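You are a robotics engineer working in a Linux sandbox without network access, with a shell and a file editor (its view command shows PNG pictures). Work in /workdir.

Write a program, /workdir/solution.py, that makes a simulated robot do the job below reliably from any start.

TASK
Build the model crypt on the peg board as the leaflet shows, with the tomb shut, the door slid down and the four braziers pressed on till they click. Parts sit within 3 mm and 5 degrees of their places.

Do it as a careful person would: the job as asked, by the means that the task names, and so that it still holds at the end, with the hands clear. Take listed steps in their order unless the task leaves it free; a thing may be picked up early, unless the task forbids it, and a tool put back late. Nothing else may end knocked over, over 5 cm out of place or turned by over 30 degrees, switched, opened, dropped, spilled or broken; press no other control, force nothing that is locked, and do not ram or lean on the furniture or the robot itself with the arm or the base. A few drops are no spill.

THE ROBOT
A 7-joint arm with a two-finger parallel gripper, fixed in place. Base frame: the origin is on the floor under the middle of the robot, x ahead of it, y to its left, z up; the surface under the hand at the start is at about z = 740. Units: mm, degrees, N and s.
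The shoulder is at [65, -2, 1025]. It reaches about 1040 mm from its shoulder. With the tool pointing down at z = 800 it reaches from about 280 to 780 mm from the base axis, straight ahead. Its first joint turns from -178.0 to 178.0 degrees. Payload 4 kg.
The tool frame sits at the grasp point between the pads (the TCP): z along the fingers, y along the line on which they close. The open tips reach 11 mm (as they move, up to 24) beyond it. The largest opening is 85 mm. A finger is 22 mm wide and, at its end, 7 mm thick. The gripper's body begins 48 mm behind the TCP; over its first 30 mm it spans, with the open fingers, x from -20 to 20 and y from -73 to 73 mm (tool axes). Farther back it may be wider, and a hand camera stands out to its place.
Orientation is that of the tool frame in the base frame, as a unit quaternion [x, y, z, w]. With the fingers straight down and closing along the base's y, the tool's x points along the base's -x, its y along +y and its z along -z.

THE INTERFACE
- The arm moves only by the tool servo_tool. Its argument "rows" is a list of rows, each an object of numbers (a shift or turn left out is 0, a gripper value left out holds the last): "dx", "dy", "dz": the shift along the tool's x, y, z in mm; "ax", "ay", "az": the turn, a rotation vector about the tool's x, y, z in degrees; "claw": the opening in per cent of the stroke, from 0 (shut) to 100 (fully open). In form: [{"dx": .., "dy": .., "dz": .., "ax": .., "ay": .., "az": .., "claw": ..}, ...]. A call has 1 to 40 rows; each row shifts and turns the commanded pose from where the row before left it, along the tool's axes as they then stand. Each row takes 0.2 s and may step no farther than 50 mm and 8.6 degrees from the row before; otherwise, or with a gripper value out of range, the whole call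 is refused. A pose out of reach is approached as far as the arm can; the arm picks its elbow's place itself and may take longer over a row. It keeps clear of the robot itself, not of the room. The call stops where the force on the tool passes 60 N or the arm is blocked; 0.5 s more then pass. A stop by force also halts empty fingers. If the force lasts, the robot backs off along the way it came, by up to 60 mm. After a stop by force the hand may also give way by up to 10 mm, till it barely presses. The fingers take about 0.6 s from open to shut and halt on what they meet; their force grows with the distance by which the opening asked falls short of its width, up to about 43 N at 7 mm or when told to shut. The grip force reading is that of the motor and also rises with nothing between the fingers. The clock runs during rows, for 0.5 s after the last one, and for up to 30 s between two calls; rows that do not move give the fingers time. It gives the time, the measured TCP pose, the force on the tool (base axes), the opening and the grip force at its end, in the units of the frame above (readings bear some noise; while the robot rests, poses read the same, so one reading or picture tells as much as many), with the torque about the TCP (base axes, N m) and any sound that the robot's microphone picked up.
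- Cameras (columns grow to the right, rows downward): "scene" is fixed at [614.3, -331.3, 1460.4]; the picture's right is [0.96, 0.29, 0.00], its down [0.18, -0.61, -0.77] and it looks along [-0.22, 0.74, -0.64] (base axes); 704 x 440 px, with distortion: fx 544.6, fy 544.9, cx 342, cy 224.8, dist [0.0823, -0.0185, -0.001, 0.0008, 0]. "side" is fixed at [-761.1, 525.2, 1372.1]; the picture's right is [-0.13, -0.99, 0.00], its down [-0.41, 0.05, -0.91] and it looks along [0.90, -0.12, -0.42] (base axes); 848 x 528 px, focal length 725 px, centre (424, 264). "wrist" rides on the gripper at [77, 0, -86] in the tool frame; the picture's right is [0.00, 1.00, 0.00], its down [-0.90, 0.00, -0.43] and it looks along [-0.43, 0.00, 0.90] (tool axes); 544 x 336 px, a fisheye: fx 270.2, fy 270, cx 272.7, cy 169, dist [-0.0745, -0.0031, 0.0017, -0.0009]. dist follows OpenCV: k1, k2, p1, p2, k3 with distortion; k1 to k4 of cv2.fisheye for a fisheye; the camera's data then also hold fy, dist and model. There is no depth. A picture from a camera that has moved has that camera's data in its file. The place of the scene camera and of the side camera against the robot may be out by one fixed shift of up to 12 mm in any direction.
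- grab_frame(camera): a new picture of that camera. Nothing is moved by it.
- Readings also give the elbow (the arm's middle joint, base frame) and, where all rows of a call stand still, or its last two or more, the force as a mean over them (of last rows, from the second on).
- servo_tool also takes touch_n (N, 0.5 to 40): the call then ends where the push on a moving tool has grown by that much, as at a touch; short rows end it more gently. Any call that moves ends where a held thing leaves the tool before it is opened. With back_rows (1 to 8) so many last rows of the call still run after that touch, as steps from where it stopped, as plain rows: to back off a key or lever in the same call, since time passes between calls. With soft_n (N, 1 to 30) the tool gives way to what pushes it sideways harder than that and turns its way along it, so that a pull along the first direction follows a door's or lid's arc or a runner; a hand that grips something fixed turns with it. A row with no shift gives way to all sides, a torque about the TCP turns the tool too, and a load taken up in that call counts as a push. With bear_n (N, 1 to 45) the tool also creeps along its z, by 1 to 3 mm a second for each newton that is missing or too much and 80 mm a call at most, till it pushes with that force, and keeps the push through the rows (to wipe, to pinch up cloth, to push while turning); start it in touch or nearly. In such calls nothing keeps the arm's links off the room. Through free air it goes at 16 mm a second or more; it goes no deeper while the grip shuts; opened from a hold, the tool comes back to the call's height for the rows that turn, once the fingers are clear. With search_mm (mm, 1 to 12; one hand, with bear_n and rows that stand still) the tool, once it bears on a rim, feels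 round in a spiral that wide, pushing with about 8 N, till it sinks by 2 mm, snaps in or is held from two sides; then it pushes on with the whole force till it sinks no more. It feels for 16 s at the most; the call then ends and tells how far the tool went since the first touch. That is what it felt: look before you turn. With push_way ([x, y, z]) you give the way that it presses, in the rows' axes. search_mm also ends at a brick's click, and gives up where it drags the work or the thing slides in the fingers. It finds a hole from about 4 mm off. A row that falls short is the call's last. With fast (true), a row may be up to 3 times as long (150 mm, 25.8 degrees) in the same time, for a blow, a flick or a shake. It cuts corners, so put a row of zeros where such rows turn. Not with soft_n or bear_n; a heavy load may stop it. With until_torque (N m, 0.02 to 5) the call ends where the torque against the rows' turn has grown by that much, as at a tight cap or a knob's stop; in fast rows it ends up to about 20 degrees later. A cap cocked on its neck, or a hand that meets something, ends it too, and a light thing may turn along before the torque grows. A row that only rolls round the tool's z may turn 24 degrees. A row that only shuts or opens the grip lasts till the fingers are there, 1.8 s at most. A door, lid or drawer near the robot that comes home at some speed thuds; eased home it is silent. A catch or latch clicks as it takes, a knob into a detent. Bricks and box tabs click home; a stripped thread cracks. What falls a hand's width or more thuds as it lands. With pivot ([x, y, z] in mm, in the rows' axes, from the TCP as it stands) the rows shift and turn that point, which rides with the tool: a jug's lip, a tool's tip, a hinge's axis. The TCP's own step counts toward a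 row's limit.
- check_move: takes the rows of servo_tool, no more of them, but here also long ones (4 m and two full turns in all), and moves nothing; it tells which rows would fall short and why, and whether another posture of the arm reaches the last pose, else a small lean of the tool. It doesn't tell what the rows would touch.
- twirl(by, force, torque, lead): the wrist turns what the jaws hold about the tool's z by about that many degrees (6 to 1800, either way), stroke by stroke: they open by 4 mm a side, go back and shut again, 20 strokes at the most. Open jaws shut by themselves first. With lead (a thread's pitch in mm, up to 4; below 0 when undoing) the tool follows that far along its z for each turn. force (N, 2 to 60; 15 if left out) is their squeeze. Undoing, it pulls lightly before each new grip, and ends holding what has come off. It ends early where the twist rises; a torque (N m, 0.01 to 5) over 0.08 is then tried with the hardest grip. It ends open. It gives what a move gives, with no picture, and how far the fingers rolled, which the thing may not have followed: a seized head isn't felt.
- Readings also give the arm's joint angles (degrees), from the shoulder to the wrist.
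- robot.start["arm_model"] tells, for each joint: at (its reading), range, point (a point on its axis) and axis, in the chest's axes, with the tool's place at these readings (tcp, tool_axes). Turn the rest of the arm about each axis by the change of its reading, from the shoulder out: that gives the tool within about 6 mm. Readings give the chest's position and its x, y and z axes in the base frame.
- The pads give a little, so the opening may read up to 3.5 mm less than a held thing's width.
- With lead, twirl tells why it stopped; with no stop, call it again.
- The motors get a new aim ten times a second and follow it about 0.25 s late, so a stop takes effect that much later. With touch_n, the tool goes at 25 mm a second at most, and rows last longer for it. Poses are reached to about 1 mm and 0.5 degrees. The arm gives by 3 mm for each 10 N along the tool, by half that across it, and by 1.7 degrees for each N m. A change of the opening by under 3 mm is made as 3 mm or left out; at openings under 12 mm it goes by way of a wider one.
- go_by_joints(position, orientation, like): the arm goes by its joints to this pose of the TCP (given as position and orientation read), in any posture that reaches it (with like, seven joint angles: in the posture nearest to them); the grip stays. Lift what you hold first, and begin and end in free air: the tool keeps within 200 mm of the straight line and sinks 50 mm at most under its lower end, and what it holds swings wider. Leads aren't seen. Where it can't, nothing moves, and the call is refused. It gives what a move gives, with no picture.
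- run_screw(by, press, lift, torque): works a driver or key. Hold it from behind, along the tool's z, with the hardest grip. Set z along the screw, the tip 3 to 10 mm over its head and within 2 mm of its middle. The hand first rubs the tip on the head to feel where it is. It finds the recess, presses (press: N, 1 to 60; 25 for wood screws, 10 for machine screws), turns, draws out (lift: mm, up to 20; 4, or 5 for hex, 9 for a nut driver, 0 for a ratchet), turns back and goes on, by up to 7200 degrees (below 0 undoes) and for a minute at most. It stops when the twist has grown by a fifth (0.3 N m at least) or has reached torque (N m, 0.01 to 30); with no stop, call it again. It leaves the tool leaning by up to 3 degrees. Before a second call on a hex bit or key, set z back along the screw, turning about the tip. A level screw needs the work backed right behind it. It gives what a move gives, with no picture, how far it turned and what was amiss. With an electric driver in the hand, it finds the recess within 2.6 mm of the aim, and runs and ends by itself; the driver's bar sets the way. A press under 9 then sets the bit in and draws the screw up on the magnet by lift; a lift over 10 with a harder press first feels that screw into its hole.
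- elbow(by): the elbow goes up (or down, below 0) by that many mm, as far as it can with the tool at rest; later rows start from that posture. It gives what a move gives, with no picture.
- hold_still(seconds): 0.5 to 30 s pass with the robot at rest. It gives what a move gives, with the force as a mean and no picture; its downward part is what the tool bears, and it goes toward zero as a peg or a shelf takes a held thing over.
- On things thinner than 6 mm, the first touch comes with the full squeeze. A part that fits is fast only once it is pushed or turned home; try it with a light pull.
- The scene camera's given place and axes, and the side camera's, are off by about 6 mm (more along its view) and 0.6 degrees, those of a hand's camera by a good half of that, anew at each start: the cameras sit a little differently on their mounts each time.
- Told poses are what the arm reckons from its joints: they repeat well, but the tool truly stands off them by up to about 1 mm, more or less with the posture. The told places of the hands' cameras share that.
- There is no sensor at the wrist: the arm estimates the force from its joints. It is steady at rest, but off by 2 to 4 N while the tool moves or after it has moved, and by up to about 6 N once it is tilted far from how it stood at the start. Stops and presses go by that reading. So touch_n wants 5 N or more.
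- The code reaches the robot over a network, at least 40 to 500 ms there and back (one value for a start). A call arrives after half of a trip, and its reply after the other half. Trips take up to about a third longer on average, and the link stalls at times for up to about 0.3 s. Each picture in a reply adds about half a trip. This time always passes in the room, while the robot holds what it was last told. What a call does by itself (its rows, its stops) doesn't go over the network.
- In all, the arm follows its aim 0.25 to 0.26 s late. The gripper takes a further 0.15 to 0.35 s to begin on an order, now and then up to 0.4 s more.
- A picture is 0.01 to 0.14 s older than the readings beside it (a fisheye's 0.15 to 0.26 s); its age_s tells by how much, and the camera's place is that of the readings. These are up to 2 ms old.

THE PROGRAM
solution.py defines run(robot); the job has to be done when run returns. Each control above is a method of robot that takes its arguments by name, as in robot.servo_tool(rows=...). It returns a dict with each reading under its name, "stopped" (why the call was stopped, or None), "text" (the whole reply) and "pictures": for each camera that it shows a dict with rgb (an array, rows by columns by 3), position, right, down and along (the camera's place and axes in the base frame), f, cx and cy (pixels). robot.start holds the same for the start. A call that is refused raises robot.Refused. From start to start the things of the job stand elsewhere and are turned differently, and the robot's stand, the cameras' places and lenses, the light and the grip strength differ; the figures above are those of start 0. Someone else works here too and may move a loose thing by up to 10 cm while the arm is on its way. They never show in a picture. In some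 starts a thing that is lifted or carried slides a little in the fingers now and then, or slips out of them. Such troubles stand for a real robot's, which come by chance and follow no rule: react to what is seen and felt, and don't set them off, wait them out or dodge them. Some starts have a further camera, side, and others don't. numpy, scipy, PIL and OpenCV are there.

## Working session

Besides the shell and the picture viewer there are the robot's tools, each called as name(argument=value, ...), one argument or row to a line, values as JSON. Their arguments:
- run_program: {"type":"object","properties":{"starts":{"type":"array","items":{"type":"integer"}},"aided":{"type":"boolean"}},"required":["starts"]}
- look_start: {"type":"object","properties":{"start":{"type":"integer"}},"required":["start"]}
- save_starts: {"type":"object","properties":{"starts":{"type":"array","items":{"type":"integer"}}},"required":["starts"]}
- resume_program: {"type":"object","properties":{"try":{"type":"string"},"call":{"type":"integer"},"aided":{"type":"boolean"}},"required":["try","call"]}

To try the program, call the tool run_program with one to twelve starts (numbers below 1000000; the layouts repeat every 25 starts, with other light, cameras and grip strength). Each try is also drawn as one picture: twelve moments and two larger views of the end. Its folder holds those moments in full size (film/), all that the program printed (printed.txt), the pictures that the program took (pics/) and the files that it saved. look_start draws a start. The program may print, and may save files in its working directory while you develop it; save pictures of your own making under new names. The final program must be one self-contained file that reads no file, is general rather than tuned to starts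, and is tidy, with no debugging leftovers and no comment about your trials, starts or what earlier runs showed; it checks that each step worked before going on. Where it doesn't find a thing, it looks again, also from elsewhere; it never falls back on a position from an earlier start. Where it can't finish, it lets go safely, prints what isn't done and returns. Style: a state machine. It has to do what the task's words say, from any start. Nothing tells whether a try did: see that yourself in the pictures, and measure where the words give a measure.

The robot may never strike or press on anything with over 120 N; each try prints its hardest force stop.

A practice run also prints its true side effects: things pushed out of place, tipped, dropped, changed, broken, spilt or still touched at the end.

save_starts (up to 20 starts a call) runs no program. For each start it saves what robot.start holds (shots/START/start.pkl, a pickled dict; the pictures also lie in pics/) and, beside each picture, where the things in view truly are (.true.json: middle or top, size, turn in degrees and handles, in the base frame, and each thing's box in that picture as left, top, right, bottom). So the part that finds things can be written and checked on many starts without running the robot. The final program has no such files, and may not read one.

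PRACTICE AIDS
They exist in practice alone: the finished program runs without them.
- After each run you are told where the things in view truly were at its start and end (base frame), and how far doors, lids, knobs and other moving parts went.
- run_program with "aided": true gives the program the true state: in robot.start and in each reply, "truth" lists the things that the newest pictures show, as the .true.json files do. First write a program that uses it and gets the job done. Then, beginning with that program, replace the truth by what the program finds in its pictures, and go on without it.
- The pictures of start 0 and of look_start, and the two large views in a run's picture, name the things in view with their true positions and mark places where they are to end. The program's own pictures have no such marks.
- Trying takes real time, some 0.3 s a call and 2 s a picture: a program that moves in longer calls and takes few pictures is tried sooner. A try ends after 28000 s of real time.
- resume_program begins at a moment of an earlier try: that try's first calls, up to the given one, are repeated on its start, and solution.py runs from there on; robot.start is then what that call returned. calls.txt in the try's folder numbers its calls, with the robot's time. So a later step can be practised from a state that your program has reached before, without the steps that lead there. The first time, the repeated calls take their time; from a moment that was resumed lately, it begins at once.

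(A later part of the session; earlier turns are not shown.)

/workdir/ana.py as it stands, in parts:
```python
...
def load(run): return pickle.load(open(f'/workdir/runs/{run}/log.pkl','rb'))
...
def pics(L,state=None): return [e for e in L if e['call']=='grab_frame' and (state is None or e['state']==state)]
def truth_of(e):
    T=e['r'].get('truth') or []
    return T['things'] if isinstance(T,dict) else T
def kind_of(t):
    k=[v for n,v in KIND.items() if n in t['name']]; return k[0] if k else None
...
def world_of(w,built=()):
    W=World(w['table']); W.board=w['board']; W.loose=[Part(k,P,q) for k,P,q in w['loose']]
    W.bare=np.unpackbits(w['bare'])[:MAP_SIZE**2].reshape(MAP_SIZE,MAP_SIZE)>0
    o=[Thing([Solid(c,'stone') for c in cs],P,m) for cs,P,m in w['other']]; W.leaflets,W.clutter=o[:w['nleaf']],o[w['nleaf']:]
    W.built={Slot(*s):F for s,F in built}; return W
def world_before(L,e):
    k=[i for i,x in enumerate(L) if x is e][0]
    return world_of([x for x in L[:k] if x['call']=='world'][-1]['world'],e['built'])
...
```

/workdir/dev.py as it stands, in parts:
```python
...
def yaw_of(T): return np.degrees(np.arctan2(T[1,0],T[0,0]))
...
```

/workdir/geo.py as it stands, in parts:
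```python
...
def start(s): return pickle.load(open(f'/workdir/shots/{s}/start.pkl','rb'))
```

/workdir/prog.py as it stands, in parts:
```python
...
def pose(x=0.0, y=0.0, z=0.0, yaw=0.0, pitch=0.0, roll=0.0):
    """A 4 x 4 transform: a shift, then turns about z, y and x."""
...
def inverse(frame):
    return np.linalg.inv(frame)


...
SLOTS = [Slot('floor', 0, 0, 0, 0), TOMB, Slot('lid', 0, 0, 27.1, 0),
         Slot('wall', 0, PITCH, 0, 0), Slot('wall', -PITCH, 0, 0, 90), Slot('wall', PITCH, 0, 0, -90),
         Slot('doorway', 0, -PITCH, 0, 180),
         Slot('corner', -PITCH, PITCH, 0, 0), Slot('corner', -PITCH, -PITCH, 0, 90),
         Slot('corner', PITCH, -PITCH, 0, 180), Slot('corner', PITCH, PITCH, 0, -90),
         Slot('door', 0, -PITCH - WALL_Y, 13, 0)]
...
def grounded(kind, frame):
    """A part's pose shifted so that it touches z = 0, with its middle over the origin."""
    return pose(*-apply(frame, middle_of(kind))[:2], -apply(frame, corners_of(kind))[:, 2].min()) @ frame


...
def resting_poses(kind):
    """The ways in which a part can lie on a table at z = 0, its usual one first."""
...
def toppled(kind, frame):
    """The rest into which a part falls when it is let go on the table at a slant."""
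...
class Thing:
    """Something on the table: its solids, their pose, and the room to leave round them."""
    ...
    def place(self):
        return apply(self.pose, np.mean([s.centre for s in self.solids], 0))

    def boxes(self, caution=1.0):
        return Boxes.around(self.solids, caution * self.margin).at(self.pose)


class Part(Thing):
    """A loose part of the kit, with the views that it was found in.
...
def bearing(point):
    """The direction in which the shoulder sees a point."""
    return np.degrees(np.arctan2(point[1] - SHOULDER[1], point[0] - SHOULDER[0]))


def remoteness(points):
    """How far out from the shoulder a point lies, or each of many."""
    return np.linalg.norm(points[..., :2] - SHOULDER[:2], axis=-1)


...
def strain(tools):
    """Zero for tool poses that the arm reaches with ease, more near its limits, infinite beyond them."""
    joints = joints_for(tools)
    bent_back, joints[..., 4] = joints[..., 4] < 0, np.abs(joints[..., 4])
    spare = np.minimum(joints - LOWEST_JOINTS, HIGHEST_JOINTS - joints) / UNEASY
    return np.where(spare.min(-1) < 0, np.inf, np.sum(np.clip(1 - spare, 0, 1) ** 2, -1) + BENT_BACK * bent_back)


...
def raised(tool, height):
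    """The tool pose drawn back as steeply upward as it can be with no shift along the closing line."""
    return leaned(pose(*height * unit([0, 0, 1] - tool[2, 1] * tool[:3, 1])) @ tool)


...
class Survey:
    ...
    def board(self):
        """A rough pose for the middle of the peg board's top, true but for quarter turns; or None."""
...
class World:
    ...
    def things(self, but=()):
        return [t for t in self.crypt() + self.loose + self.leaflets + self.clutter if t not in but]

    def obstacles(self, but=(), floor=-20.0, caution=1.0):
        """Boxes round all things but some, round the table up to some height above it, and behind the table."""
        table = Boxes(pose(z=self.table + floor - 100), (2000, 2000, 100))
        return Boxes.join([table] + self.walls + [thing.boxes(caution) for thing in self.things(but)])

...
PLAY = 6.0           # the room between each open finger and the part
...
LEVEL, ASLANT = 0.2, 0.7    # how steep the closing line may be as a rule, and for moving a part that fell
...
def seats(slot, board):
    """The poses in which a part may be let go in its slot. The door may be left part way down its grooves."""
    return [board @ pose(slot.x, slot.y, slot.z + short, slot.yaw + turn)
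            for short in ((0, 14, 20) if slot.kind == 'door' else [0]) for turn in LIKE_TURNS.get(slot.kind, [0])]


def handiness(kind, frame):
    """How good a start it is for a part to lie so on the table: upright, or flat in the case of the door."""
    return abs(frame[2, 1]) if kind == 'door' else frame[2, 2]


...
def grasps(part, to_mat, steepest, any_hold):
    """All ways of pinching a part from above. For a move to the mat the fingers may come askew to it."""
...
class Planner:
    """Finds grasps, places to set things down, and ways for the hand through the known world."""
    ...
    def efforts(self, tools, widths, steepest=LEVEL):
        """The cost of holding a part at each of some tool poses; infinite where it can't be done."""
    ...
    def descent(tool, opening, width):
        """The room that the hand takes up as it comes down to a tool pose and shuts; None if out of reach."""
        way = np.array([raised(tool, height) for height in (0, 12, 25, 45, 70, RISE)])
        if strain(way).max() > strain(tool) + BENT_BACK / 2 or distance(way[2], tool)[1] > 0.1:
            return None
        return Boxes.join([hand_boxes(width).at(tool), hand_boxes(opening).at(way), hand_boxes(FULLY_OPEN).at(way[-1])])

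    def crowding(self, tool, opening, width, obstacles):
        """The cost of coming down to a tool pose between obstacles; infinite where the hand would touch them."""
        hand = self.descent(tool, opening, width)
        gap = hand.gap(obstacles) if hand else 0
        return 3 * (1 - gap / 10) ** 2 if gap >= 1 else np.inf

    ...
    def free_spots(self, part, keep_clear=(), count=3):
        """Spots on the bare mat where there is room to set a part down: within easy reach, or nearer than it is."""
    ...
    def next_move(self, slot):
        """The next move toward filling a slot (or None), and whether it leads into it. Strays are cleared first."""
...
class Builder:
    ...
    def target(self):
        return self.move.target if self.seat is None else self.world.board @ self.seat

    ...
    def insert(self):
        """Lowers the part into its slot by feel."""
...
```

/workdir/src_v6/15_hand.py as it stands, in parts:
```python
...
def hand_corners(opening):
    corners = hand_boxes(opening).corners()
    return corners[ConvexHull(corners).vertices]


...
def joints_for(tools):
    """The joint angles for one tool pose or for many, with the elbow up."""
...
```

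View /workdir/v/a.png

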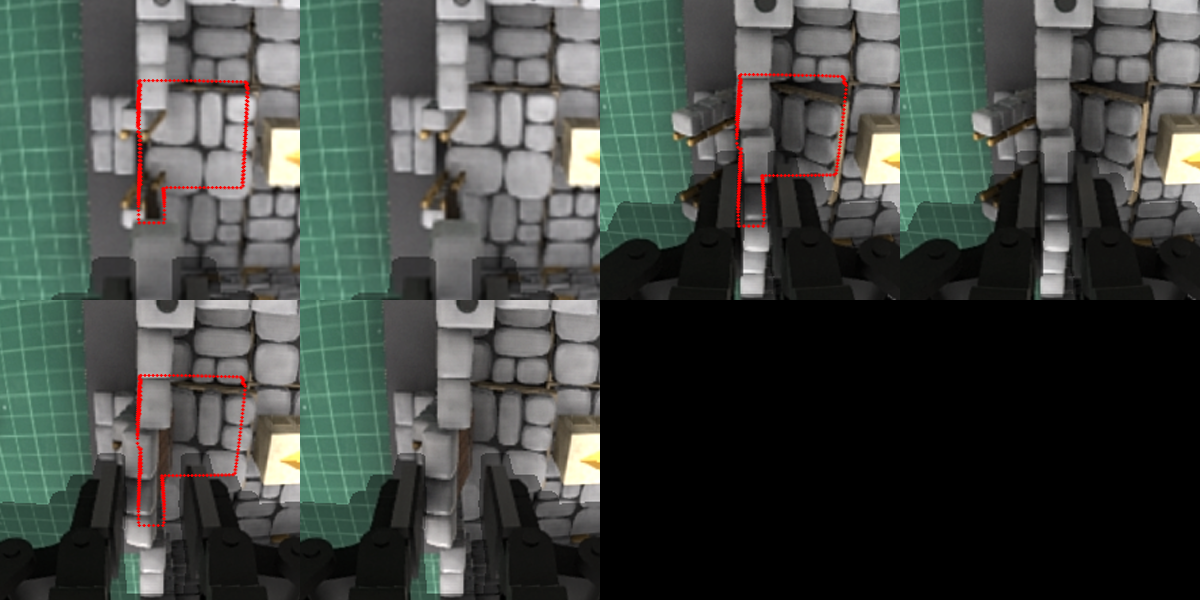

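```bash
cd /workdir; cat > /tmp/h2.py <<'E'
import sys; sys.path.insert(0,'/workdir')
from ana import *
L=load(sys.argv[1]); a,b=int(sys.argv[2]),int(sys.argv[3]); kind=sys.argv[4]; last=None
for e in L:
    if 'n' in e and a<=e['n']<=b:
        r=e['r']; t=[(x['centre'],x['yaw'],x['tilt']) for x in truth_of(e) if kind_of(x)==kind]
        if t and t!=last: print(e['n'],e['state'],e['call'][:5],e['kw'],e['nrows'],r.get('position'),'w',r.get('gripper_width'),'F',r.get('contact_force'),(r.get('stopped') or '')[:30],r.get('heard',''),t); last=t
E
python /tmp/h2.py 026_start131 100 645 doorway | cut -c1-220; sed -n '/doorway/,/^ *232/p' runs/026_start131/log.txt | grep -v "approach ->\|grip ->\|carry ->" | cut -c1-170 | head -60
```

```text
100 grip servo {'touch_n': 10.0} 3 [420.1, 510.2, 803.0] w 23.2 F [0.7, -0.2, -1.3]   [([676.0, 150.0, 766.0], 121.0, 0)]
167 grip servo {} 2 [661.2, 140.0, 795.4] w 50.8 F [1.8, -0.1, -1.1]   [([676.0, 149.0, 767.0], 121.0, 0)]
169 grip servo {} 8 [661.1, 139.8, 894.4] w 50.8 F [2.4, 1.5, -0.5]   [([675.0, 149.0, 866.0], 121.0, 0)]
170 carry servo {} 11 [442.9, 351.2, 909.3] w 50.8 F [1.2, -0.2, -1.2]   [([455.0, 363.0, 880.0], 133.0, 0)]
172 insert servo {'touch_n': 10.0} 21 [443.2, 350.6, 824.9] w 50.8 F [1.1, 0.9, -0.5]   [([456.0, 363.0, 796.0], 133.0, 0)]
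173 insert servo {'touch_n': 7} 19 [443.5, 350.8, 822.1] w 50.8 F [1.5, -0.3, -0.2] stopped in row 6: the force on  [([456.0, 363.0, 793.0], 133.0, 0)]
175 insert servo {'bear_n': 15, 'search_mm': 4, 'push_way': [-0.14523026200624384, -0.0013844028612326129, 0.9893969145021201]} 2 [439.0, 347.2, 811.2] w 50.8 F [-0.1, -0.1, 0.1] stopped in row 2: it sank and   [([454.0,
176 insert servo {} 8 [443.7, 351.3, 909.6] w 50.8 F [1.2, -1.4, -1.5]   [([457.0, 364.0, 885.0], 133.0, 10)]
177 carry servo {} 3 [444.0, 350.0, 908.9] w 50.8 F [1.3, -1.1, -2.0]   [([457.0, 363.0, 884.0], 133.0, 10)]
179 insert servo {'touch_n': 10.0} 22 [442.2, 350.1, 823.8] w 50.8 F [0.6, 0.8, -1.1]   [([454.0, 362.0, 798.0], 133.0, 5)]
180 insert servo {'touch_n': 10.0} 3 [443.3, 350.4, 824.9] w 50.8 F [0.1, 0.8, -1.3]   [([455.0, 362.0, 799.0], 133.0, 5)]
181 insert servo {'touch_n': 7} 19 [443.3, 350.6, 817.6] w 50.8 F [1.2, 0.6, 0.1] stopped in row 9: the force on  [([455.0, 362.0, 791.0], 133.0, 5)]
183 insert servo {'bear_n': 15, 'search_mm': 6, 'push_way': [-0.0449199443073451, -0.0004337870105778057, 0.9989904956666277]} 2 [440.1, 347.8, 810.3] w 50.8 F [1.2, 0.7, -0.4] stopped in row 2: it sank and   [([453.0, 3
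185 release servo {} 2 [440.1, 347.8, 810.3] w 62.9 F [1.7, 1.1, -0.7]   [([453.0, 361.0, 788.0], 133.0, 13)]
213 insert servo {'touch_n': 10.0} 3 [410.5, 377.5, 825.2] w 10.8 F [1.3, -0.2, -1.2]   [([453.0, 361.0, 787.0], 133.0, 13)]
233 insert servo {'bear_n': 12, 'search_mm': 4, 'push_way': [0.0008021139001738247, 0.0018322601809456942, 0.9999979997159596]} 2 [465.9, 313.8, 816.9] w 10.8 F [2.0, -0.4, -0.7] stopped in row 2: it sank and   [([453.0,
264 insert servo {'touch_n': 7} 40 [439.8, 349.2, 834.0] w 10.8 F [2.7, 1.3, 0.2] stopped in row 33: the force o  [([443.0, 351.0, 790.0], 133.0, 37)]
267 release servo {} 2 [439.3, 348.1, 834.0] w 22.8 F [1.6, 0.4, -0.2]   [([452.0, 360.0, 788.0], 133.0, 17)]
269 release servo {} 2 [439.8, 348.7, 834.5] w 11.2 F [2.6, 2.2, 0.6]   [([450.0, 359.0, 785.0], 133.0, 11)]
270 release servo {} 8 [438.8, 347.8, 934.0] w 11.2 F [0.7, 0.3, -0.1]   [([454.0, 362.0, 780.0], 133.0, 0)]
      ~ take_in brazier:0.56:0.10 doorway:0.54:1.00 brazier:0.51:0.10 brazier:0.48:0.10 brazier:0.44:0.10
38 t58 find_board -> CHOOSE (26.8s) j3 40 board [492.22 396.04 753.95] -47.25 loose 16 missing {}
38 t58 choose -> APPROACH (0.3s) j3 40 0 floor direct cost 4.8 w 50.8 tilt 0 at [526.  87. 748.]
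      48 {'touch_n'} [-0.  -0.1  0.  -0.  -0.  -0. ] F [ 1. -1.  0.] w 50.8 r 11: touch 
48 t111 insert -> PRESS (0.0s) j3 -12 
48 t111 press -> RELEASE (0.0s) j3 -12 
52 t115 release -> CHOOSE (0.1s) j3 -14 
52 t115 choose -> APPROACH (0.2s) j3 -14 1 tomb direct cost 0.9 w 24 tilt 0 at [258. 543. 749.]
      64 {'touch_n'} [ 0.1  0.1  0.4 -0.  -0.3 -0.3] F [ 1. -1.  0.] w 23.9 r 10: touch 
64 t142 insert -> PRESS (0.0s) j3 7 
64 t142 press -> RELEASE (0.0s) j3 7 
68 t147 release -> CHOOSE (0.1s) j3 7 
68 t147 choose -> APPROACH (1.4s) j3 7 2 lid STAGE cost 3.2 w 26 tilt 22 at [831. 251. 747.]
      80 {'touch_n'}  F [ 0. -2. -1.] w 26.0 r 9: touch 
82 t182 set_down -> CHOOSE (0.0s) j3 44 
82 t182 choose -> APPROACH (0.7s) j3 44 2 lid direct cost 4.0 w 26 tilt 0 at [526.  80. 747.]
      92 {'touch_n'} [-0.  -0.8  0.2 -0.1  0.1  0.3] F [ 2. -0.  1.] w 26.0 r 7: touch 
92 t210 insert -> PRESS (0.0s) j3 -2 
92 t210 press -> RELEASE (0.0s) j3 -2 
96 t214 release -> CHOOSE (0.1s) j3 -3 
96 t214 choose -> APPROACH (0.1s) j3 -3 3 wall direct cost 0.0 w 11 tilt 0 at [412. 520. 756.]
      108 {'touch_n'} [ 0.4  0.4 -0.   0.   0.   0.1] F [ 1.  1. -1.] w 10.8 r 12: touch 
108 t242 insert -> PRESS (0.0s) j3 -20 
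108 t242 press -> RELEASE (0.0s) j3 -20 
112 t246 release -> CHOOSE (0.1s) j3 -21 
112 t246 choose -> APPROACH (0.1s) j3 -21 4 wall direct cost 0.3 w 11 tilt 8 at [744. 217. 756.]
      125 {'touch_n'} [-0.8  0.3  2.8 -0.2  0.1  0. ] F [ 0. -0. -2.] w 10.8 r 8: touch 
      127 {'bear_n', 'search_mm'} [-1.9  0.1  0.1 -0.5 -0.5  1.2] F [-0. -1.  6.] w 10.8  
127 t295 insert -> PRESS (0.1s) j3 -6 
127 t295 press -> RELEASE (0.0s) j3 -6 
131 t300 release -> CHOOSE (0.1s) j3 -7 
131 t300 choose -> APPROACH (0.6s) j3 -7 5 wall STAGE cost 0.9 w 11 tilt 15 at [382. 700. 756.]
      144 {'touch_n'}  F [ 1. -1. -1.] w 10.8 r 10: touch 
146 t335 set_down -> CHOOSE (0.0s) j3 13 
146 t335 choose -> APPROACH (0.0s) j3 13 5 wall direct cost 0.0 w 11 tilt 0 at [359. 540. 756.]
      158 {'touch_n'} [ 0.6 -0.4 -0.1 -0.  -0.1  0.3] F [-1.  0. -1.] w 10.8 r 10: touch 
158 t366 insert -> PRESS (0.0s) j3 -8 
158 t366 press -> RELEASE (0.0s) j3 -8 
162 t370 release -> CHOOSE (0.1s) j3 -8 
162 t370 choose -> APPROACH (0.1s) j3 -8 6 doorway direct cost 1.6 w 50 tilt 7 at [663. 142. 763.]
      173 {'touch_n'} [ 0.2 -1.1 12.9 -0.6  0.1  0. ] F [ 2. -0. -0.] w 50.8 r 6: touch 
      175 {'bear_n', 'search_mm'} [ 0.9  1.6  2.9 -3.8 -0.3 -0.1] F [-1. -2.  7.] w 50.8 r 2: sank 
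176 t403 insert -> CARRY (0.1s) j3 -10 
      ~ follow 0.31 -> 0.85 [-0.3  0.1 -0.8  0.   5.5 -0. ]
      181 {'touch_n'} [-0.1 -0.5  9.1 -0.4  0.  -0.1] F [1. 1. 0.] w 50.8 r 9: touch 
      183 {'bear_n', 'search_mm'} [ 0.3  1.9  2.4 -2.4 -0.   0.4] F [-0. -1.  7.] w 50.8 r 2: sank 
183 t418 insert -> PRESS (0.4s) j3 -8 
183 t418 press -> RELEASE (0.0s) j3 -8 
187 t423 release -> CHOOSE (0.1s) j3 -10 
187 t423 choose -> APPROACH (1.5s) j3 -10 7 corner direct cost 1.3 w 11 tilt 0 at [442. 175. 772.]
      198 {'touch_n'} [-0.4 -0.4 -0.2  0.1  0.  -0.1] F [0. 0. 0.] w 10.8 r 10: touch 
198 t451 insert -> PRESS (0.0s) j3 -8 
198 t451 press -> RELEASE (0.0s) j3 -8 
202 t455 release -> CHOOSE (0.1s) j3 -9 
202 t455 choose -> APPROACH (0.7s) j3 -9 8 corner direct cost 1.1 w 11 tilt 0 at [600. 212. 772.]
      214 {'touch_n'} [ 0.4  0.8  0.4  0.1  0.  -0.1] F [ 1.  0. -0.] w 10.8 r 11: touch 
214 t483 insert -> PRESS (0.0s) j3 10 
214 t483 press -> RELEASE (0.0s) j3 10 
218 t488 release -> CHOOSE (0.1s) j3 11 
218 t488 choose -> APPROACH (0.8s) j3 11 9 corner direct cost 1.1 w 11 tilt 0 at [698. 302. 772.]
```

```bash
cd /workdir; cat src/35_track.py; python build.py >/dev/null; for f in runs/02[2-6]*/log.txt runs/01[7]*/log.txt; do awk '/6 doorway direct/{f=1} f&&/touch_n|bear_n/{print FILENAME, $0} f&&/release ->/{f=0}' $f; done | sed -E "s/runs\///; s/\/log.txt//; s/ +/ /g; s/F \[.*//; s/\{'touch_n'\}/t/; s/\{[^}]*\}/S/" | awk '{printf "%s | ", $0; if (NR%3==0) print ""}' | cut -c1-230
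```

```text
class Appearance:
    """How a part looked as it was gripped, for telling later how it sits in the fingers."""

    def __init__(self, view, solids, frame, others=()):
        pixels, points, _ = view.faces(solids, frame, 2500)
        for thing in others:
            depth = cast(thing.solids, thing.pose, view.origin, unit(points - view.origin))[0]
            in_front = depth > np.linalg.norm(points - view.origin, axis=1)
            pixels, points = pixels[in_front], points[in_front]
        self.points, self.first_down = apply(inverse(frame), points), -view.tool[2, :3]
        self.patches = np.unique(pixels // 14 @ [1, 1000], return_inverse=True)[1]
        self.colours = view.colour[pixels[:, 1], pixels[:, 0]]

    def details(self, colours, weights):
        """Colours less the mean of their patch, which leaves out the shading that comes and goes."""
        means = np.transpose([np.bincount(self.patches, weights * channel) for channel in colours.T])
        means /= np.bincount(self.patches, weights)[:, None] + 1e-6
        return unit(((colours - means[self.patches]) * weights[:, None]).ravel())

    def difference(self, view, frame):
        pixels = view.project(apply(frame, self.points))
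        weights = view.sample(view.open, pixels)
        return self.details(view.sample(view.colour, pixels), weights) - self.details(self.colours, weights)

    def match(self, view, frame):
        """The correlation between the view and how the part should look at a pose."""
        if len(self.points) < 30 or view.shows(apply(frame, self.points)).mean() < 0.4:
            return 0.0
        return 1 - 0.5 * np.sum(self.difference(view, frame) ** 2)

    def follow(self, view, grasp, opening, swing):
        """The grasp that the view shows, and how well it matches. The part may have sunk or swung since the last."""
        down = -view.tool[2, :3]
        pads = pose(z=tip_reach(opening) - 8, pitch=np.degrees(np.arctan2(down[0], down[2])))
        aside = 16 * self.first_down @ pads[:3, 0]
        least, most = np.array([min(aside, -2), -1, -1, -swing]), np.array([max(aside, 2), 1, 16, swing])

        def slid(vector):
            return pads @ pose(*vector[:3], pitch=vector[3]) @ inverse(pads) @ inverse(grasp)

        def misses(vector):
            return np.r_[self.difference(view, view.tool @ slid(vector)), vector * (0.04, 0.2, 0.012, 0.008)]

        def refined(start):
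            vector = least_squares(lambda v: misses(v - 100), start + 100, bounds=(least + 100, most + 100),
                                   diff_step=0.002, max_nfev=15).x - 100
            return self.match(view, view.tool @ slid(vector)), tuple(vector)

        best = refined(np.zeros(4))
        if best[0] < 0.8:
            starts = np.array(list(itertools.product(np.arange(least[0] + 1, most[0]), [0], range(15),
                                                     np.linspace(-0.8, 0.8, 7) * swing)))
            order = np.argsort([-self.match(view, view.tool @ slid(start)) for start in starts])
            other = max(refined(starts[k]) for k in order[:4])
            best = other if other[0] > best[0] + 0.1 else best
        return inverse(slid(best[1])), best[0]
022_start27 157 t [-0.3 0.7 10.5 0. 0. 0.1]  | 022_start27 159 S [ 0.1 0.3 0.9 -1.2 0.1 0.1]  | 022_start30 157 t [-0.3 0.5 13.9 -0.3 -0.2 -0. ]  | 
022_start30 159 S [-0.2 3.5 2.9 -2.2 -0.2 0. ]  | 022_start30 164 t [-0.7 0.3 0.2 -0. 0.1 -0.1]  | 022_start36 184 t [-0.1 -0.4 -0.2 -0. 0.1 0.1]  | 
022_start45 157 t [ 0. -0.8 12.5 -0.6 -0.2 0.1]  | 022_start45 159 S [-0.8 0.6 2.6 -3.8 -0.2 0.1]  | 022_start45 164 t [ 0.1 -1.2 -1.8 -0.3 0. -0.2]  | 
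022_start47 261 t [ 0.7 -0.7 12. -0.4 0.1 0.1]  | 022_start47 263 S [-0. 0.2 -0.2 -0.3 -0.3 0.8]  | 022_start48 141 t [ 0. 0.3 -0.1 -0. 0. 0.1]  | 
022_start49 193 t [ 0.5 1.1 9.6 0. -0. 0.1]  | 022_start49 195 S [-0.3 -0.9 -0.3 -0.1 -0.1 -0.1]  | 023_start50 321 t [-0.5 0. -0.4 -0.1 0.2 0.1]  | 
023_start53 345 t [ 0.1 -0.6 0. -0. 0.4 -0. ]  | 023_start54 241 t [ 0.5 0.1 0.2 0.1 -0.2 -0.3]  | 023_start59 279 t  | 
023_start59 292 t [-0.2 -0.5 0.2 -0.1 0.1 0.1]  | 023_start63 256 t [-0.3 0.4 0.2 0.1 -0. 0.1]  | 024_start52 301 t [-0.2 0.2 10.6 0.3 -0.2 -0.4]  | 
024_start52 303 S [ 0.8 0.5 0.6 -0.4 -0.2 -0.2]  | 024_start53 268 t [ 0.3 -0.1 12.5 -0.3 -0.1 0. ]  | 024_start53 270 S [-0.6 0.6 1.5 -2.7 -0.1 -0.4]  | 
024_start57 251 t [ 0. -0.6 0.1 -0.1 -0. 0.1]  | 024_start60 194 t [ 0.4 -0.2 -0.1 -0.1 -0.1 -0.1]  | 024_start63 195 t [-0.5 -0.4 0.2 0. -0. 0.1]  | 
024_start67 222 t [-0.2 -0.4 12.3 -0.4 0.1 0. ]  | 024_start67 224 S [ 0.2 1.4 0.1 0.1 0. -1.1]  | 026_start114 143 t [-0.2 0.1 -0.1 -0. -0. 0.2]  | 
026_start121 206 t [-0.1 0.3 -0.3 -0.1 0.2 -0.1]  | 026_start131 173 t [ 0.2 -1.1 12.9 -0.6 0.1 0. ]  | 026_start131 175 S [ 0.9 1.6 2.9 -3.8 -0.3 -0.1]  | 
026_start131 181 t [-0.1 -0.5 9.1 -0.4 0. -0.1]  | 026_start131 183 S [ 0.3 1.9 2.4 -2.4 -0. 0.4]  | 026_start133 143 t [-0.2 -0.3 -0.2 0. -0.1 -0.1]  | 
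026_start140 182 t [ 0.1 -0. -0. -0.2 0. -0. ]  | 026_start143 143 t [-0.3 -0.1 0.1 -0.2 0.1 -0.1]  | 026_start145 152 t [-0.6 -0.6 12.6 -0.4 -0. 0.1]  | 
026_start145 154 S [-1.4 0.6 2.8 -4.6 0.2 1.2]  | 026_start145 160 t [-0.5 0.2 -0.6 0.2 -0.2 0. ]  | 017_start12 250 t [-0.2 -0.2 -0.2 0.1 0. -0. ]  | 
017_start13 146 t [-0.1 0.6 -0.1 -0. -0.1 -0.1]  | 017_start14 179 t [-0. -0.4 3.5 -0.2 -0. -0.3]  | 017_start14 181 S [0.9 0.9 0.2 0.4 0.7 0.1]  | 
017_start15 146 t [ 0.2 1.1 -0.1 0.2 0. 0.2]  | 017_start16 150 t [-0.7 -0.7 13.1 -0.2 -0. -0.1]  | 017_start16 152 S [ 3.9 2.8 4.8 -0.9 0.4 3. ]  | 
017_start16 157 t [-0.5 -1. 11.5 -0.5 0.1 0.2]  | 017_start16 159 S [ 0.2 3.4 0.5 -0.5 0.1 2.7]  | 017_start17 202 t [ 0.3 0.5 0.2 -0.1 -0.1 -0.1]  | 
017_start18 147 t [ 0.2 0.3 3.3 0.2 -0. 0. ]  | 017_start18 149 S [ 0.5 1. -0.1 -0.2 0.1 0.4]  | 017_start19 145 t [ 0. 0.1 -0. 0.1 -0.1 0.1]  | 
```

```bash
cd /workdir; cat dev.py | head -30; cat > /tmp/p1.py <<'E'
import sys; sys.path.insert(0,'/workdir')
from ana import *
import time
L=load('026_start131')
e=[e for e in pics(L,'approach') if e['n']>400][0]
W=world_before(L,e); pickle.dump(([x for x in L if x['call']=='world'][-1]['world'],e['built'],e['part']),open('/tmp/w131.pkl','wb'))
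print([(p.kind,p.place.round()) for p in W.loose], len(W.clutter), W.board[:3,3], yaw_of(W.board))
P=Planner(W); slot=SLOTS[11]; goals=seats(slot,W.board)
door=[p for p in W.loose if p.kind=='door'][0]; print(door.pose.round(2))
for caution in (1,0.2):
    obs=W.obstacles([door],caution=caution)
    opts=list(grasps(door,False,LEVEL,False)); print(len(opts))
    tools=np.array([g.pose for g in opts]); widths=np.array([g.width for g in opts])
    for gi,goal in enumerate(goals):
        c=P.efforts(goal@tools,widths); 
        ok=[(round(c[k],1),round(P.crowding(goal@tools[k],widths[k]+2*PLAY,widths[k],obs),1),round(P.efforts(np.array([door.pose@opts[k].entry]),widths[k:k+1])[0],1)) for k in np.argsort(c) if np.isfinite(c[k])]
        print(caution,gi,len(ok),'pickable',sum(np.isfinite(o[2]) for o in ok),[o for o in ok if np.isfinite(o[2])][:5])
E
python /tmp/p1.py
```

```text
"""dev helpers: load the concatenated program as a module"""
import glob, types, pickle, json, sys, time
import numpy as np, cv2
np.set_printoptions(precision=2,suppress=True,linewidth=200)
src=''.join(open(f).read() for f in sorted(glob.glob('/workdir/src/*.py')))
open('/workdir/prog.py','w').write(src.rstrip()+'\n')
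from prog import *
import prog
def tool_of(r):
    T=pose(*r['position']); T[:3,:3]=Rotation.from_quat(r['orientation']).as_matrix(); return T
def logviews(path,corr=np.eye(4)):
    return [(n,View(c,tool_of(r),r['gripper_width'],corr)) for n,c,r in pickle.load(open(path,'rb')) if c.get('model')=='fisheye']
def draw(view,items,centre,half=60,zoom=4,reach=3):
    """crop round a 3D point, with outlines (red) and found edges (yellow)"""
    c=view.project(centre); h=int(half*270/np.linalg.norm(np.asarray(centre)-view.origin)); n=zoom*100; k=n/(2*h)
    M=np.float32([[k,0,n/2-k*c[0]],[0,k,n/2-k*c[1]]])
    im=cv2.warpAffine(np.uint8(np.clip(view.rgb[...,::-1]*(0.6+0.4*view.open[...,None])*1.15,0,255)),M,(n,n),flags=cv2.INTER_CUBIC)
    for solids,frame in items:
        p,px,nm=view.outline(solids,frame,2.0)
        if not len(p): continue
        o,_=view.mat_edges(px,nm,reach)
        for q,d,e in zip(px,nm,o):
            cv2.circle(im,tuple(np.int32((M@[*q,1])*8)),8,(0,0,255),-1,cv2.LINE_AA,3)
            if np.isfinite(e): cv2.circle(im,tuple(np.int32((M@[*(q+e*d),1])*8)),8,(0,255,255),-1,cv2.LINE_AA,3)
    return im
def sheet(ims,cols,path='/workdir/v/a.png'):
    ims=list(ims)+[np.zeros_like(ims[0])]*(-len(ims)%cols)
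    cv2.imwrite(path,np.vstack([np.hstack(ims[i:i+cols]) for i in range(0,len(ims),cols)]))
def yaw_of(T): return np.degrees(np.arctan2(T[1,0],T[0,0]))
KIND={'floor':'floor','wall':'wall','doorway':'doorway','corner':'corner','model tomb':'tomb','lid':'lid','plank':'door','brazier':'brazier'}
[('brazier', array([225., 448., 749.])), ('brazier', array([271., 397., 749.])), ('brazier', array([364., 270., 749.])), ('brazier', array([617.,  93., 749.])), ('door', array([515., 165., 744.]))] 39 [492.   395.58 753.95] -47.213727696246835
[[ -0.87   0.04  -0.5  531.64]
 [ -0.5   -0.07   0.86 136.43]
 [  0.     1.     0.08 741.36]
 [  0.     0.     0.     1.  ]]
390
1 0 13 pickable 2 [(np.float64(2.1), inf, np.float64(3.6)), (np.float64(2.2), inf, np.float64(3.6))]
1 1 13 pickable 2 [(np.float64(52.8), inf, np.float64(2.4)), (np.float64(52.8), inf, np.float64(2.4))]
1 2 13 pickable 2 [(np.float64(2.3), inf, np.float64(3.6)), (np.float64(2.3), inf, np.float64(3.6))]
1 3 13 pickable 2 [(np.float64(52.8), inf, np.float64(2.4)), (np.float64(52.8), inf, np.float64(2.4))]
1 4 13 pickable 2 [(np.float64(2.4), inf, np.float64(3.6)), (np.float64(2.4), inf, np.float64(3.6))]
1 5 13 pickable 2 [(np.float64(52.8), inf, np.float64(2.4)), (np.float64(52.8), inf, np.float64(2.4))]
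390
0.2 0 13 pickable 2 [(np.float64(2.1), inf, np.float64(3.6)), (np.float64(2.2), inf, np.float64(3.6))]
0.2 1 13 pickable 2 [(np.float64(52.8), inf, np.float64(2.4)), (np.float64(52.8), inf, np.float64(2.4))]
0.2 2 13 pickable 2 [(np.float64(2.3), inf, np.float64(3.6)), (np.float64(2.3), inf, np.float64(3.6))]
0.2 3 13 pickable 2 [(np.float64(52.8), inf, np.float64(2.4)), (np.float64(52.8), inf, np.float64(2.4))]
0.2 4 13 pickable 2 [(np.float64(2.4), inf, np.float64(3.6)), (np.float64(2.4), inf, np.float64(3.6))]
0.2 5 13 pickable 2 [(np.float64(52.8), inf, np.float64(2.4)), (np.float64(52.8), inf, np.float64(2.4))]
```

```bash
cd /workdir; sed -n 40,112p src/15_hand.py; cat > /tmp/p2.py <<'E'
import sys; sys.path.insert(0,'/workdir')
from ana import *
w,built,part=pickle.load(open('/tmp/w131.pkl','rb')); W=world_of(w,built)
P=Planner(W); slot=SLOTS[11]; goals=seats(slot,W.board)
door=[p for p in W.loose if p.kind=='door'][0]
opts=list(grasps(door,False,LEVEL,False))
tools=np.array([g.pose for g in opts]); widths=np.array([g.width for g in opts])
low=lambda T,w: (T[2,:3]@hand_corners(w).T).min()+T[2,3]-W.table
for gi in (0,1,4):
  goal=goals[gi]
  c=P.efforts(goal@tools,widths)
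  for k in np.argsort(c):
    if np.isfinite(c[k]):
        T=goal@tools[k]; hand=P.descent(T,widths[k]+12,widths[k]); E=door.pose@opts[k].entry
        gaps=[(round(hand.gap(t.boxes(0.2)),1),i) for i,t in enumerate(W.things([door]))] if hand else []
        print(gi,k,round(c[k],1),'tilt',round(np.degrees(np.arccos(-T[2,2]))),'pick tilt',round(np.degrees(np.arccos(-E[2,2]))),'low',round(low(E,widths[k]),1),'j',joints_for(T).round(),sorted(gaps)[:2])
E
python /tmp/p2.py
```

```text
def finger_solids(opening):
    """Pads, their carriers and the links of both fingers, in the tool's frame."""
    face, tip = opening / 2, tip_reach(opening)
    solids = []
    for side in (-1, 1):
        for width, inner, outer, back, front in ((11, 0, 7.5, 38, 0), (13.5, 3, 14, 45, 19), (19.5, 1, 15, 58, 37),
                                                 (14, 10, 33, 60, 36)):
            solids.append(block((-width, width), (side * (face + inner), side * (face + outer)),
                                (tip - back, tip - front), 'black'))
        solids.append(block((-20, 20), (side * 8, side * (62 + opening / 8)), (-95, tip - 56), 'black'))
    return solids


@functools.lru_cache(maxsize=None)
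def hand_boxes(opening):
    return Boxes.join([Boxes.around(finger_solids(opening)), Boxes.around(HOUSING, 3)])


@functools.lru_cache(maxsize=None)
def hand_corners(opening):
    corners = hand_boxes(opening).corners()
    return corners[ConvexHull(corners).vertices]


def tool_pose(joints):
    swing, lift, bend, twist, flex, roll = joints
    return pose(*SHOULDER, yaw=swing, pitch=lift) @ pose(z=UPPER_ARM, pitch=bend) \
        @ pose(z=FOREARM, yaw=-twist, pitch=flex) @ pose(z=HAND, yaw=180 - roll)


def joints_for(tools):
    """The joint angles for one tool pose or for many, with the elbow up."""
    def corner(a, b, opposite):
        return np.arccos(np.clip((a ** 2 + b ** 2 - opposite ** 2) / (2 * a * b), -1, 1))

    wrist = tools[..., :3, 3] - HAND * tools[..., :3, 2] - SHOULDER
    span = np.linalg.norm(wrist, axis=-1)
    swing = np.arctan2(wrist[..., 1], wrist[..., 0])
    lift = np.arccos(wrist[..., 2] / span) - corner(UPPER_ARM, span, FOREARM)
    bend = np.pi - corner(UPPER_ARM, FOREARM, span)
    forearm = Rotation.from_euler('ZY', np.stack([swing, lift + bend], -1)).as_matrix()
    hand = np.swapaxes(forearm, -1, -2) @ tools[..., :3, :3]
    twist = -np.arctan2(hand[..., 1, 2], hand[..., 0, 2])
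    flex = np.arccos(np.clip(hand[..., 2, 2], -1, 1))
    roll = np.arctan2(hand[..., 2, 1], hand[..., 2, 0])
    joints = np.degrees(np.stack([swing, lift, bend, twist, flex, roll], -1))
    bent_back = (joints * [1, 1, 1, 1, -1, 1] + [180, 180, 180, 0, 180, 0]) % 360 - 180
    return np.where(np.abs(joints[..., 3:4]) > HIGHEST_JOINTS[3], bent_back, joints)


def strain(tools):
    """Zero for tool poses that the arm reaches with ease, more near its limits, infinite beyond them."""
    joints = joints_for(tools)
    bent_back, joints[..., 4] = joints[..., 4] < 0, np.abs(joints[..., 4])
    spare = np.minimum(joints - LOWEST_JOINTS, HIGHEST_JOINTS - joints) / UNEASY
    return np.where(spare.min(-1) < 0, np.inf, np.sum(np.clip(1 - spare, 0, 1) ** 2, -1) + BENT_BACK * bent_back)


def leaned(tool):
    """The tool pose, leaning about its grasp point as far as it takes to bring the wrist within reach."""
    radial = pose(*tool[:3, 3], yaw=bearing(tool[:3, 3]))
    for lean in np.arange(0, 45, 0.5):
        result = radial @ pose(pitch=-lean) @ inverse(radial) @ tool
        if joints_for(result)[2] >= LOWEST_JOINTS[2]:
            break
    return result


def raised(tool, height):
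    """The tool pose drawn back as steeply upward as it can be with no shift along the closing line."""
    return leaned(pose(*height * unit([0, 0, 1] - tool[2, 1] * tool[:3, 1])) @ tool)


0 23 1.8 tilt 33 pick tilt 52 low -12.7 j [ 43.  66.  43.   0. 104.   0.] []
0 11 1.9 tilt 33 pick tilt 52 low -10.1 j [ 43.  67.  41.   0. 104.   0.] []
0 3 1.9 tilt 33 pick tilt 52 low -9.3 j [ 43.  67.  41.   0. 104.   0.] []
0 19 1.9 tilt 33 pick tilt 52 low -9.5 j [ 43.  67.  41.   0. 105.   0.] []
0 7 1.9 tilt 33 pick tilt 52 low -8.8 j [ 43.  67.  41.   0. 105.   0.] []
0 1 2.0 tilt 33 pick tilt 52 low -5.3 j [ 43.  68.  39.   0. 105.   0.] []
0 15 2.0 tilt 33 pick tilt 52 low -4.5 j [ 43.  68.  39.   0. 106.   0.] []
0 17 2.0 tilt 33 pick tilt 52 low -4.0 j [ 43.  68.  39.   0. 106.   0.] []
0 5 2.0 tilt 33 pick tilt 52 low -1.4 j [ 43.  69.  37.   0. 106.   0.] []
0 9 2.1 tilt 33 pick tilt 52 low -0.8 j [ 43.  69.  37.   0. 106.   0.] []
0 13 2.1 tilt 33 pick tilt 52 low 1.0 j [ 43.  70.  36.   0. 107.   0.] []
0 21 2.1 tilt 33 pick tilt 52 low 1.6 j [ 43.  70.  36.   0. 107.   0.] []
0 25 2.2 tilt 33 pick tilt 52 low 3.1 j [ 43.  70.  35.   0. 107.   0.] []
1 48 52.6 tilt 40 pick tilt 45 low -11.3 j [ 42.  34. 132.   1. -26.  -0.] []
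1 28 52.6 tilt 40 pick tilt 45 low -8.4 j [ 42.  34. 133.   1. -27.  -0.] []
1 36 52.6 tilt 40 pick tilt 45 low -8.9 j [ 42.  34. 133.   1. -27.  -0.] []
1 32 52.6 tilt 40 pick tilt 45 low -7.8 j [ 42.  34. 133.   1. -27.  -0.] []
1 44 52.6 tilt 40 pick tilt 45 low -8.3 j [ 42.  34. 133.   1. -27.  -0.] []
1 26 52.7 tilt 40 pick tilt 45 low -4.9 j [ 42.  35. 134.   1. -29.  -0.] []
1 40 52.7 tilt 40 pick tilt 45 low -3.9 j [ 42.  35. 134.   1. -29.  -0.] []
1 42 52.7 tilt 40 pick tilt 45 low -3.3 j [ 42.  34. 134.   1. -29.  -0.] []
1 30 52.7 tilt 40 pick tilt 45 low -1.4 j [ 42.  35. 134.   1. -30.  -0.] []
1 34 52.7 tilt 40 pick tilt 45 low -0.7 j [ 42.  35. 135.   1. -30.  -0.] []
1 38 52.7 tilt 40 pick tilt 45 low 1.0 j [ 42.  35. 135.   1. -30.  -0.] []
1 46 52.8 tilt 40 pick tilt 45 low 1.6 j [ 42.  35. 135.   1. -30.  -0.] []
1 50 52.8 tilt 40 pick tilt 45 low 2.8 j [ 42.  36. 135.   1. -31.  -0.] []
4 23 2.0 tilt 33 pick tilt 52 low -12.7 j [ 43.  65.  42.   0. 106.   0.] []
4 3 2.1 tilt 33 pick tilt 52 low -9.3 j [ 43.  66.  40.   0. 107.   0.] []
4 11 2.1 tilt 33 pick tilt 52 low -10.1 j [ 43.  66.  40.   0. 107.   0.] []
4 7 2.1 tilt 33 pick tilt 52 low -8.8 j [ 43.  66.  40.   0. 107.   0.] []
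4 19 2.1 tilt 33 pick tilt 52 low -9.5 j [ 43.  66.  40.   0. 107.   0.] []
4 1 2.2 tilt 33 pick tilt 52 low -5.3 j [ 43.  67.  38.   0. 107.   0.] []
4 15 2.2 tilt 33 pick tilt 52 low -4.5 j [ 43.  67.  38.   0. 108.   0.] []
4 17 2.2 tilt 33 pick tilt 52 low -4.0 j [ 43.  67.  38.   0. 108.   0.] []
4 5 2.3 tilt 33 pick tilt 52 low -1.4 j [ 43.  68.  36.   0. 108.   0.] []
4 9 2.3 tilt 33 pick tilt 52 low -0.8 j [ 43.  68.  36.   0. 109.   0.] []
4 13 2.4 tilt 33 pick tilt 52 low 1.0 j [ 43.  69.  35.   0. 109.   0.] []
4 21 2.4 tilt 33 pick tilt 52 low 1.6 j [ 43.  69.  35.   0. 109.   0.] []
4 25 2.4 tilt 33 pick tilt 52 low 3.1 j [ 43.  69.  34.   0. 110.   0.] []
```

```bash
cd /workdir; python - <<'E'
import pickle,glob
s=pickle.load(open(sorted(glob.glob('shots/*/start.pkl'))[0],'rb'))
m=s['arm_model']; 
print([j['range'] for j in (m['joints'] if isinstance(m,dict) and 'joints' in m else m)])
E
cat /tmp/m1.py; cat >> /tmp/p2.py <<'E'
for gi,k in ((0,25),(0,21),(1,50),(1,46)):
    T=goals[gi]@tools[k]
    for h in (0,25,50,70,100): print(gi,k,h,joints_for(raised(T,h)).round(),strain(raised(T,h)).round(1))
E
python /tmp/p2.py | tail -20
```

```text
# the part that is being fetched gets moved by up to 100 mm; can the planner still finish the slot?
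import sys; sys.path.insert(0,'/workdir')
from ana import *
D=pickle.load(open('/workdir/worlds25.pkl','rb')); half=int(sys.argv[1]); N=int(sys.argv[2])
def finish(W,P,slot):
    out=[]
    for n in range(8):
        m,direct=P.next_move(slot)
        if m is None: return out+['NONE'],None
        W.loose.remove(m.part)
        if m.part.in_stand: W.clutter=W.clutter+[Thing(STAND,m.part.pose,2.5)]
        out.append(m)
        if direct: return out,inverse(W.board)@m.target
        W.loose.append(Part(m.part.kind,m.target))
    return out+['LOOP'],None
for k in sorted(D)[half::2]:
    W=world_of(D[k]); P=Planner(W); rng=np.random.default_rng(k+1000*N); bad=[]; n=0; t=time.time(); most=0
    for slot in SLOTS:
        loose,clutter=list(W.loose),list(W.clutter); moves,seat=finish(W,P,slot); after=(W.loose,W.clutter)
        if seat is None: bad.append(f'BASE {slot.kind}'); break
        part=[m.part for m in moves if m.part in loose][-1]
        for _ in range(N if remoteness(part.place)<760 and remoteness(part.place)>360 else 3*N):
            for _ in range(50):
                c=part.place; a=rng.uniform(0,360); F=pose(*(rng.uniform(50,100)*pose(yaw=a)[:2,0]))@pose(*c[:2],0,rng.uniform(-25,25))@pose(*-c[:2])@part.pose
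                q=Part(part.kind,F); W.loose,W.clutter=[p for p in loose if p is not part],list(clutter)
                fp=footprint(q.solids,q.pose,W.bare.shape)>0
                if W.bare[fp].all() and q.boxes(0).gap(Boxes.join([t.boxes(0) for t in W.things()]))>4: break
            else: continue
            W.loose.append(q); mv,s=finish(W,P,slot); n+=1; most=max(most,len(mv))
            if s is None:
                near=min(W.things([q]),key=lambda t:q.boxes(0).gap(t.boxes(0),50))
                bad.append(f'{part.kind} r{remoteness(q.place):.0f} gap{q.boxes(0).gap(near.boxes(0),50):.0f}:{getattr(near,"kind","leaf" if near in W.leaflets else "clut" if near in W.clutter else "crypt")} {len(mv)}{mv[-1]}')
                pickle.dump((k,slot,[(p.kind,p.pose) for p in loose if p is not part]+[(q.kind,q.pose)],dict(W.built),clutter),open(f'/tmp/bad_{k}_{len(bad)}.pkl','wb'))
        W.loose,W.clutter=after; W.built[slot]=seat
    print(k,n,'most',most,'%.0fs'%(time.time()-t),*bad,sep=' | ',flush=True)
0 25 0 [ 43.  70.  35.   0. 107.   0.] 0.7
0 25 25 [ 43.  69.  34.   0. 110.   0.] inf
0 25 50 [ 43.  68.  32.   0. 113.   0.] inf
0 25 70 [ 43.  67.  30.   0. 116.   0.] inf
0 25 100 [ 43.  66.  26.   0. 121.   0.] inf
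0 21 0 [ 43.  70.  36.   0. 107.   0.] 0.6
0 21 25 [ 43.  68.  34.   0. 110.   0.] 1.0
0 21 50 [ 43.  67.  32.   0. 113.   0.] inf
0 21 70 [ 43.  66.  30.   0. 116.   0.] inf
0 21 100 [ 43.  66.  27.   0. 120.   0.] inf
1 50 0 [ 42.  36. 135.   1. -31.  -0.] 50.7
1 50 25 [ 42.  31. 135.   1. -26.  -0.] 50.8
1 50 50 [ 42.  26. 134.   1. -20.  -1.] 51.0
1 50 70 [ 42.  23. 132.   1. -16.  -1.] 51.4
1 50 100 [ 42.  18. 130.   3.  -9.  -2.] inf
1 46 0 [ 42.  35. 135.   1. -30.  -0.] 50.7
1 46 25 [ 42.  30. 134.   1. -25.  -0.] 50.8
1 46 50 [ 42.  26. 133.   1. -19.  -1.] 51.1
1 46 70 [ 42.  23. 132.   2. -15.  -1.] inf
1 46 100 [ 42.  18. 130.   3.  -8.  -2.] infTraceback (most recent call last):
  File "<stdin>", line 4, in <module>
TypeError: string indices must be integers, not 'str'
```

```bash
cd /workdir; python - <<'E'
import pickle,glob
s=pickle.load(open(sorted(glob.glob('shots/*/start.pkl'))[0],'rb'))
print(str(s['arm_model'])[:900])
E
cat > /tmp/m2.py <<'E'
# every fallen rest of a kind, in the world as it is when that kind's turn comes
import sys; sys.path.insert(0,'/workdir')
from ana import *
D=pickle.load(open('/workdir/worlds25.pkl','rb')); half=int(sys.argv[1]); kinds=sys.argv[2].split(',')
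def finish(W,P,slot):
    out=[]
    for n in range(8):
        m,direct=P.next_move(slot)
        if m is None: return out+['NONE'],None
        W.loose.remove(m.part); out.append(m)
        if direct: return out,inverse(W.board)@m.target
        F=m.target; k=m.part.kind
        if Part(k,F).fallen and all(r[2,:3]@F[2,:3]<0.98 for r in resting_poses(k)):
            end=toppled(k,grounded(k,F)); c=F[:2,3]
            rot=Rotation.align_vectors([[0,0,1.]],[F[:3,:3]@end[2,:3]])[0].as_matrix(); G=np.eye(4); G[:3,:3]=rot@F[:3,:3]; F=pose(*c,W.table)@grounded(k,G)
        W.loose.append(Part(k,F))
    return out+['LOOP'],None
for k in sorted(D)[half::2]:
    res=[]; t=time.time()
    for kind in kinds:
        W=world_of(D[k]); P=Planner(W); rng=np.random.default_rng(k)
        for slot in SLOTS:
            if slot.kind==kind: break
            W.built[slot]=inverse(W.board)@seats(slot,W.board)[0]; W.loose.remove([p for p in W.loose if p.kind==slot.kind][0])
        part=[p for p in W.loose if p.kind==kind][0]; W.loose.remove(part); rest_loose=list(W.loose)
        if part.in_stand: W.clutter=W.clutter+[Thing(STAND,part.pose,2.5)]
        for rest in resting_poses(kind)[kind!='door':][:1 if kind=='door' else 9]:
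            if kind=='door': rest=max(resting_poses(kind),key=lambda r:handiness(kind,r))
            W.loose=list(rest_loose); x,y=P.free_spots(part)[0]
            W.loose.append(Part(kind,pose(x,y,W.table,rng.uniform(0,360))@grounded(kind,rest))); mv,s=finish(W,P,slot)
            res.append(f'{kind}:{len(mv)}'+(f' c{mv[-1].cost:.0f} j{joints_for(mv[-1].target@mv[-1].grasp.pose)[2:5].round()}' if kind=='door' else '') if s is not None else f'{kind}:FAIL {mv[-1]}')
    print(k,'r%.0f'%remoteness(W.board[:3,3]),'rel yaw %.0f'%(yaw_of(W.board)+90-bearing(W.board[:3,3])),'%.0fs'%(time.time()-t),*res,flush=True)
E
python /tmp/m2.py 0 door > /tmp/o0 & python /tmp/m2.py 1 door > /tmp/o1; wait; cat /tmp/o0 /tmp/o1
```

```text
{'at': [66.98, 22.6, -0.28, 81.65, 0.1, 75.83, 112.84], 'range': [[-175.0, 175.0], [-126.0, 126.0], [-175.0, 175.0], [2.0, 145.0], [-175.0, 175.0], [-117.0, 117.0], [-175.0, 175.0]], 'point': [[60.0, 0.0, -128.4], [64.9, -2.1, 0.0], [102.4, 69.8, 194.2], [128.2, 146.7, 388.5], [200.3, 335.5, 337.1], [239.8, 430.3, 311.1], [239.5, 430.1, 143.6]], 'axis': [[0.0, 0.0, 1.0], [-0.9204, 0.391, 0.0], [-0.1503, -0.3537, -0.9232], [-0.9222, 0.3868, 0.0019], [-0.3744, -0.894, 0.2463], [-0.9223, 0.3864, 0.0002], [0.0008, 0.0013, 1.0]], 'slides': [False, False, False, False, False, False, False], 'tcp': [239.4, 429.9, 1.6], 'tool_axes': [[-1.0, -0.0019, 0.0008], [-0.0019, 1.0, -0.0013], [-0.0008, -0.0013, -1.0]]}
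0 r479 rel yaw -1 1s door:2 c28 j[64. -0. 97.]
2 r631 rel yaw -8 0s door:2 c78 j[131. -18. -38.]
4 r468 rel yaw -81 0s door:1 c27 j[ 93. -40.  66.]
6 r588 rel yaw 0 54s door:FAIL LOOP
9 r609 rel yaw -2 0s door:2 c78 j[136.  -5. -42.]
11 r693 rel yaw 106 0s door:1 c27 j[49. 43. 69.]
13 r543 rel yaw -77 0s door:2 c29 j[81. 47. 72.]
15 r508 rel yaw -0 0s door:2 c28 j[64. -0. 92.]
18 r546 rel yaw 10 52s door:FAIL LOOP
20 r637 rel yaw 21 0s door:1 c84 j[124.  54. -36.]
22 r601 rel yaw 12 0s door:1 c78 j[135.  28. -42.]
24 r507 rel yaw -0 0s door:2 c27 j[65. -0. 92.]
1 r624 rel yaw 29 1s door:2 c28 j[111. -70.  25.]
3 r692 rel yaw 14 0s door:2 c79 j[118.  38. -30.]
5 r611 rel yaw 197 0s door:2 c29 j[ 93. -43.  16.]
8 r487 rel yaw -89 0s door:2 c27 j[ 94. -38.  58.]
10 r515 rel yaw -4 0s door:2 c27 j[63. -2. 93.]
12 r561 rel yaw 12 1s door:2 c80 j[137.  32. -30.]
14 r550 rel yaw 10 49s door:FAIL LOOP
16 r625 rel yaw 14 0s door:1 c78 j[130.  33. -38.]
19 r601 rel yaw 7 0s door:2 c79 j[137.  17. -43.]
21 r672 rel yaw 88 0s door:2 c27 j[38. 39. 85.]
23 r570 rel yaw -90 0s door:2 c27 j[ 74. -42.  70.]
```

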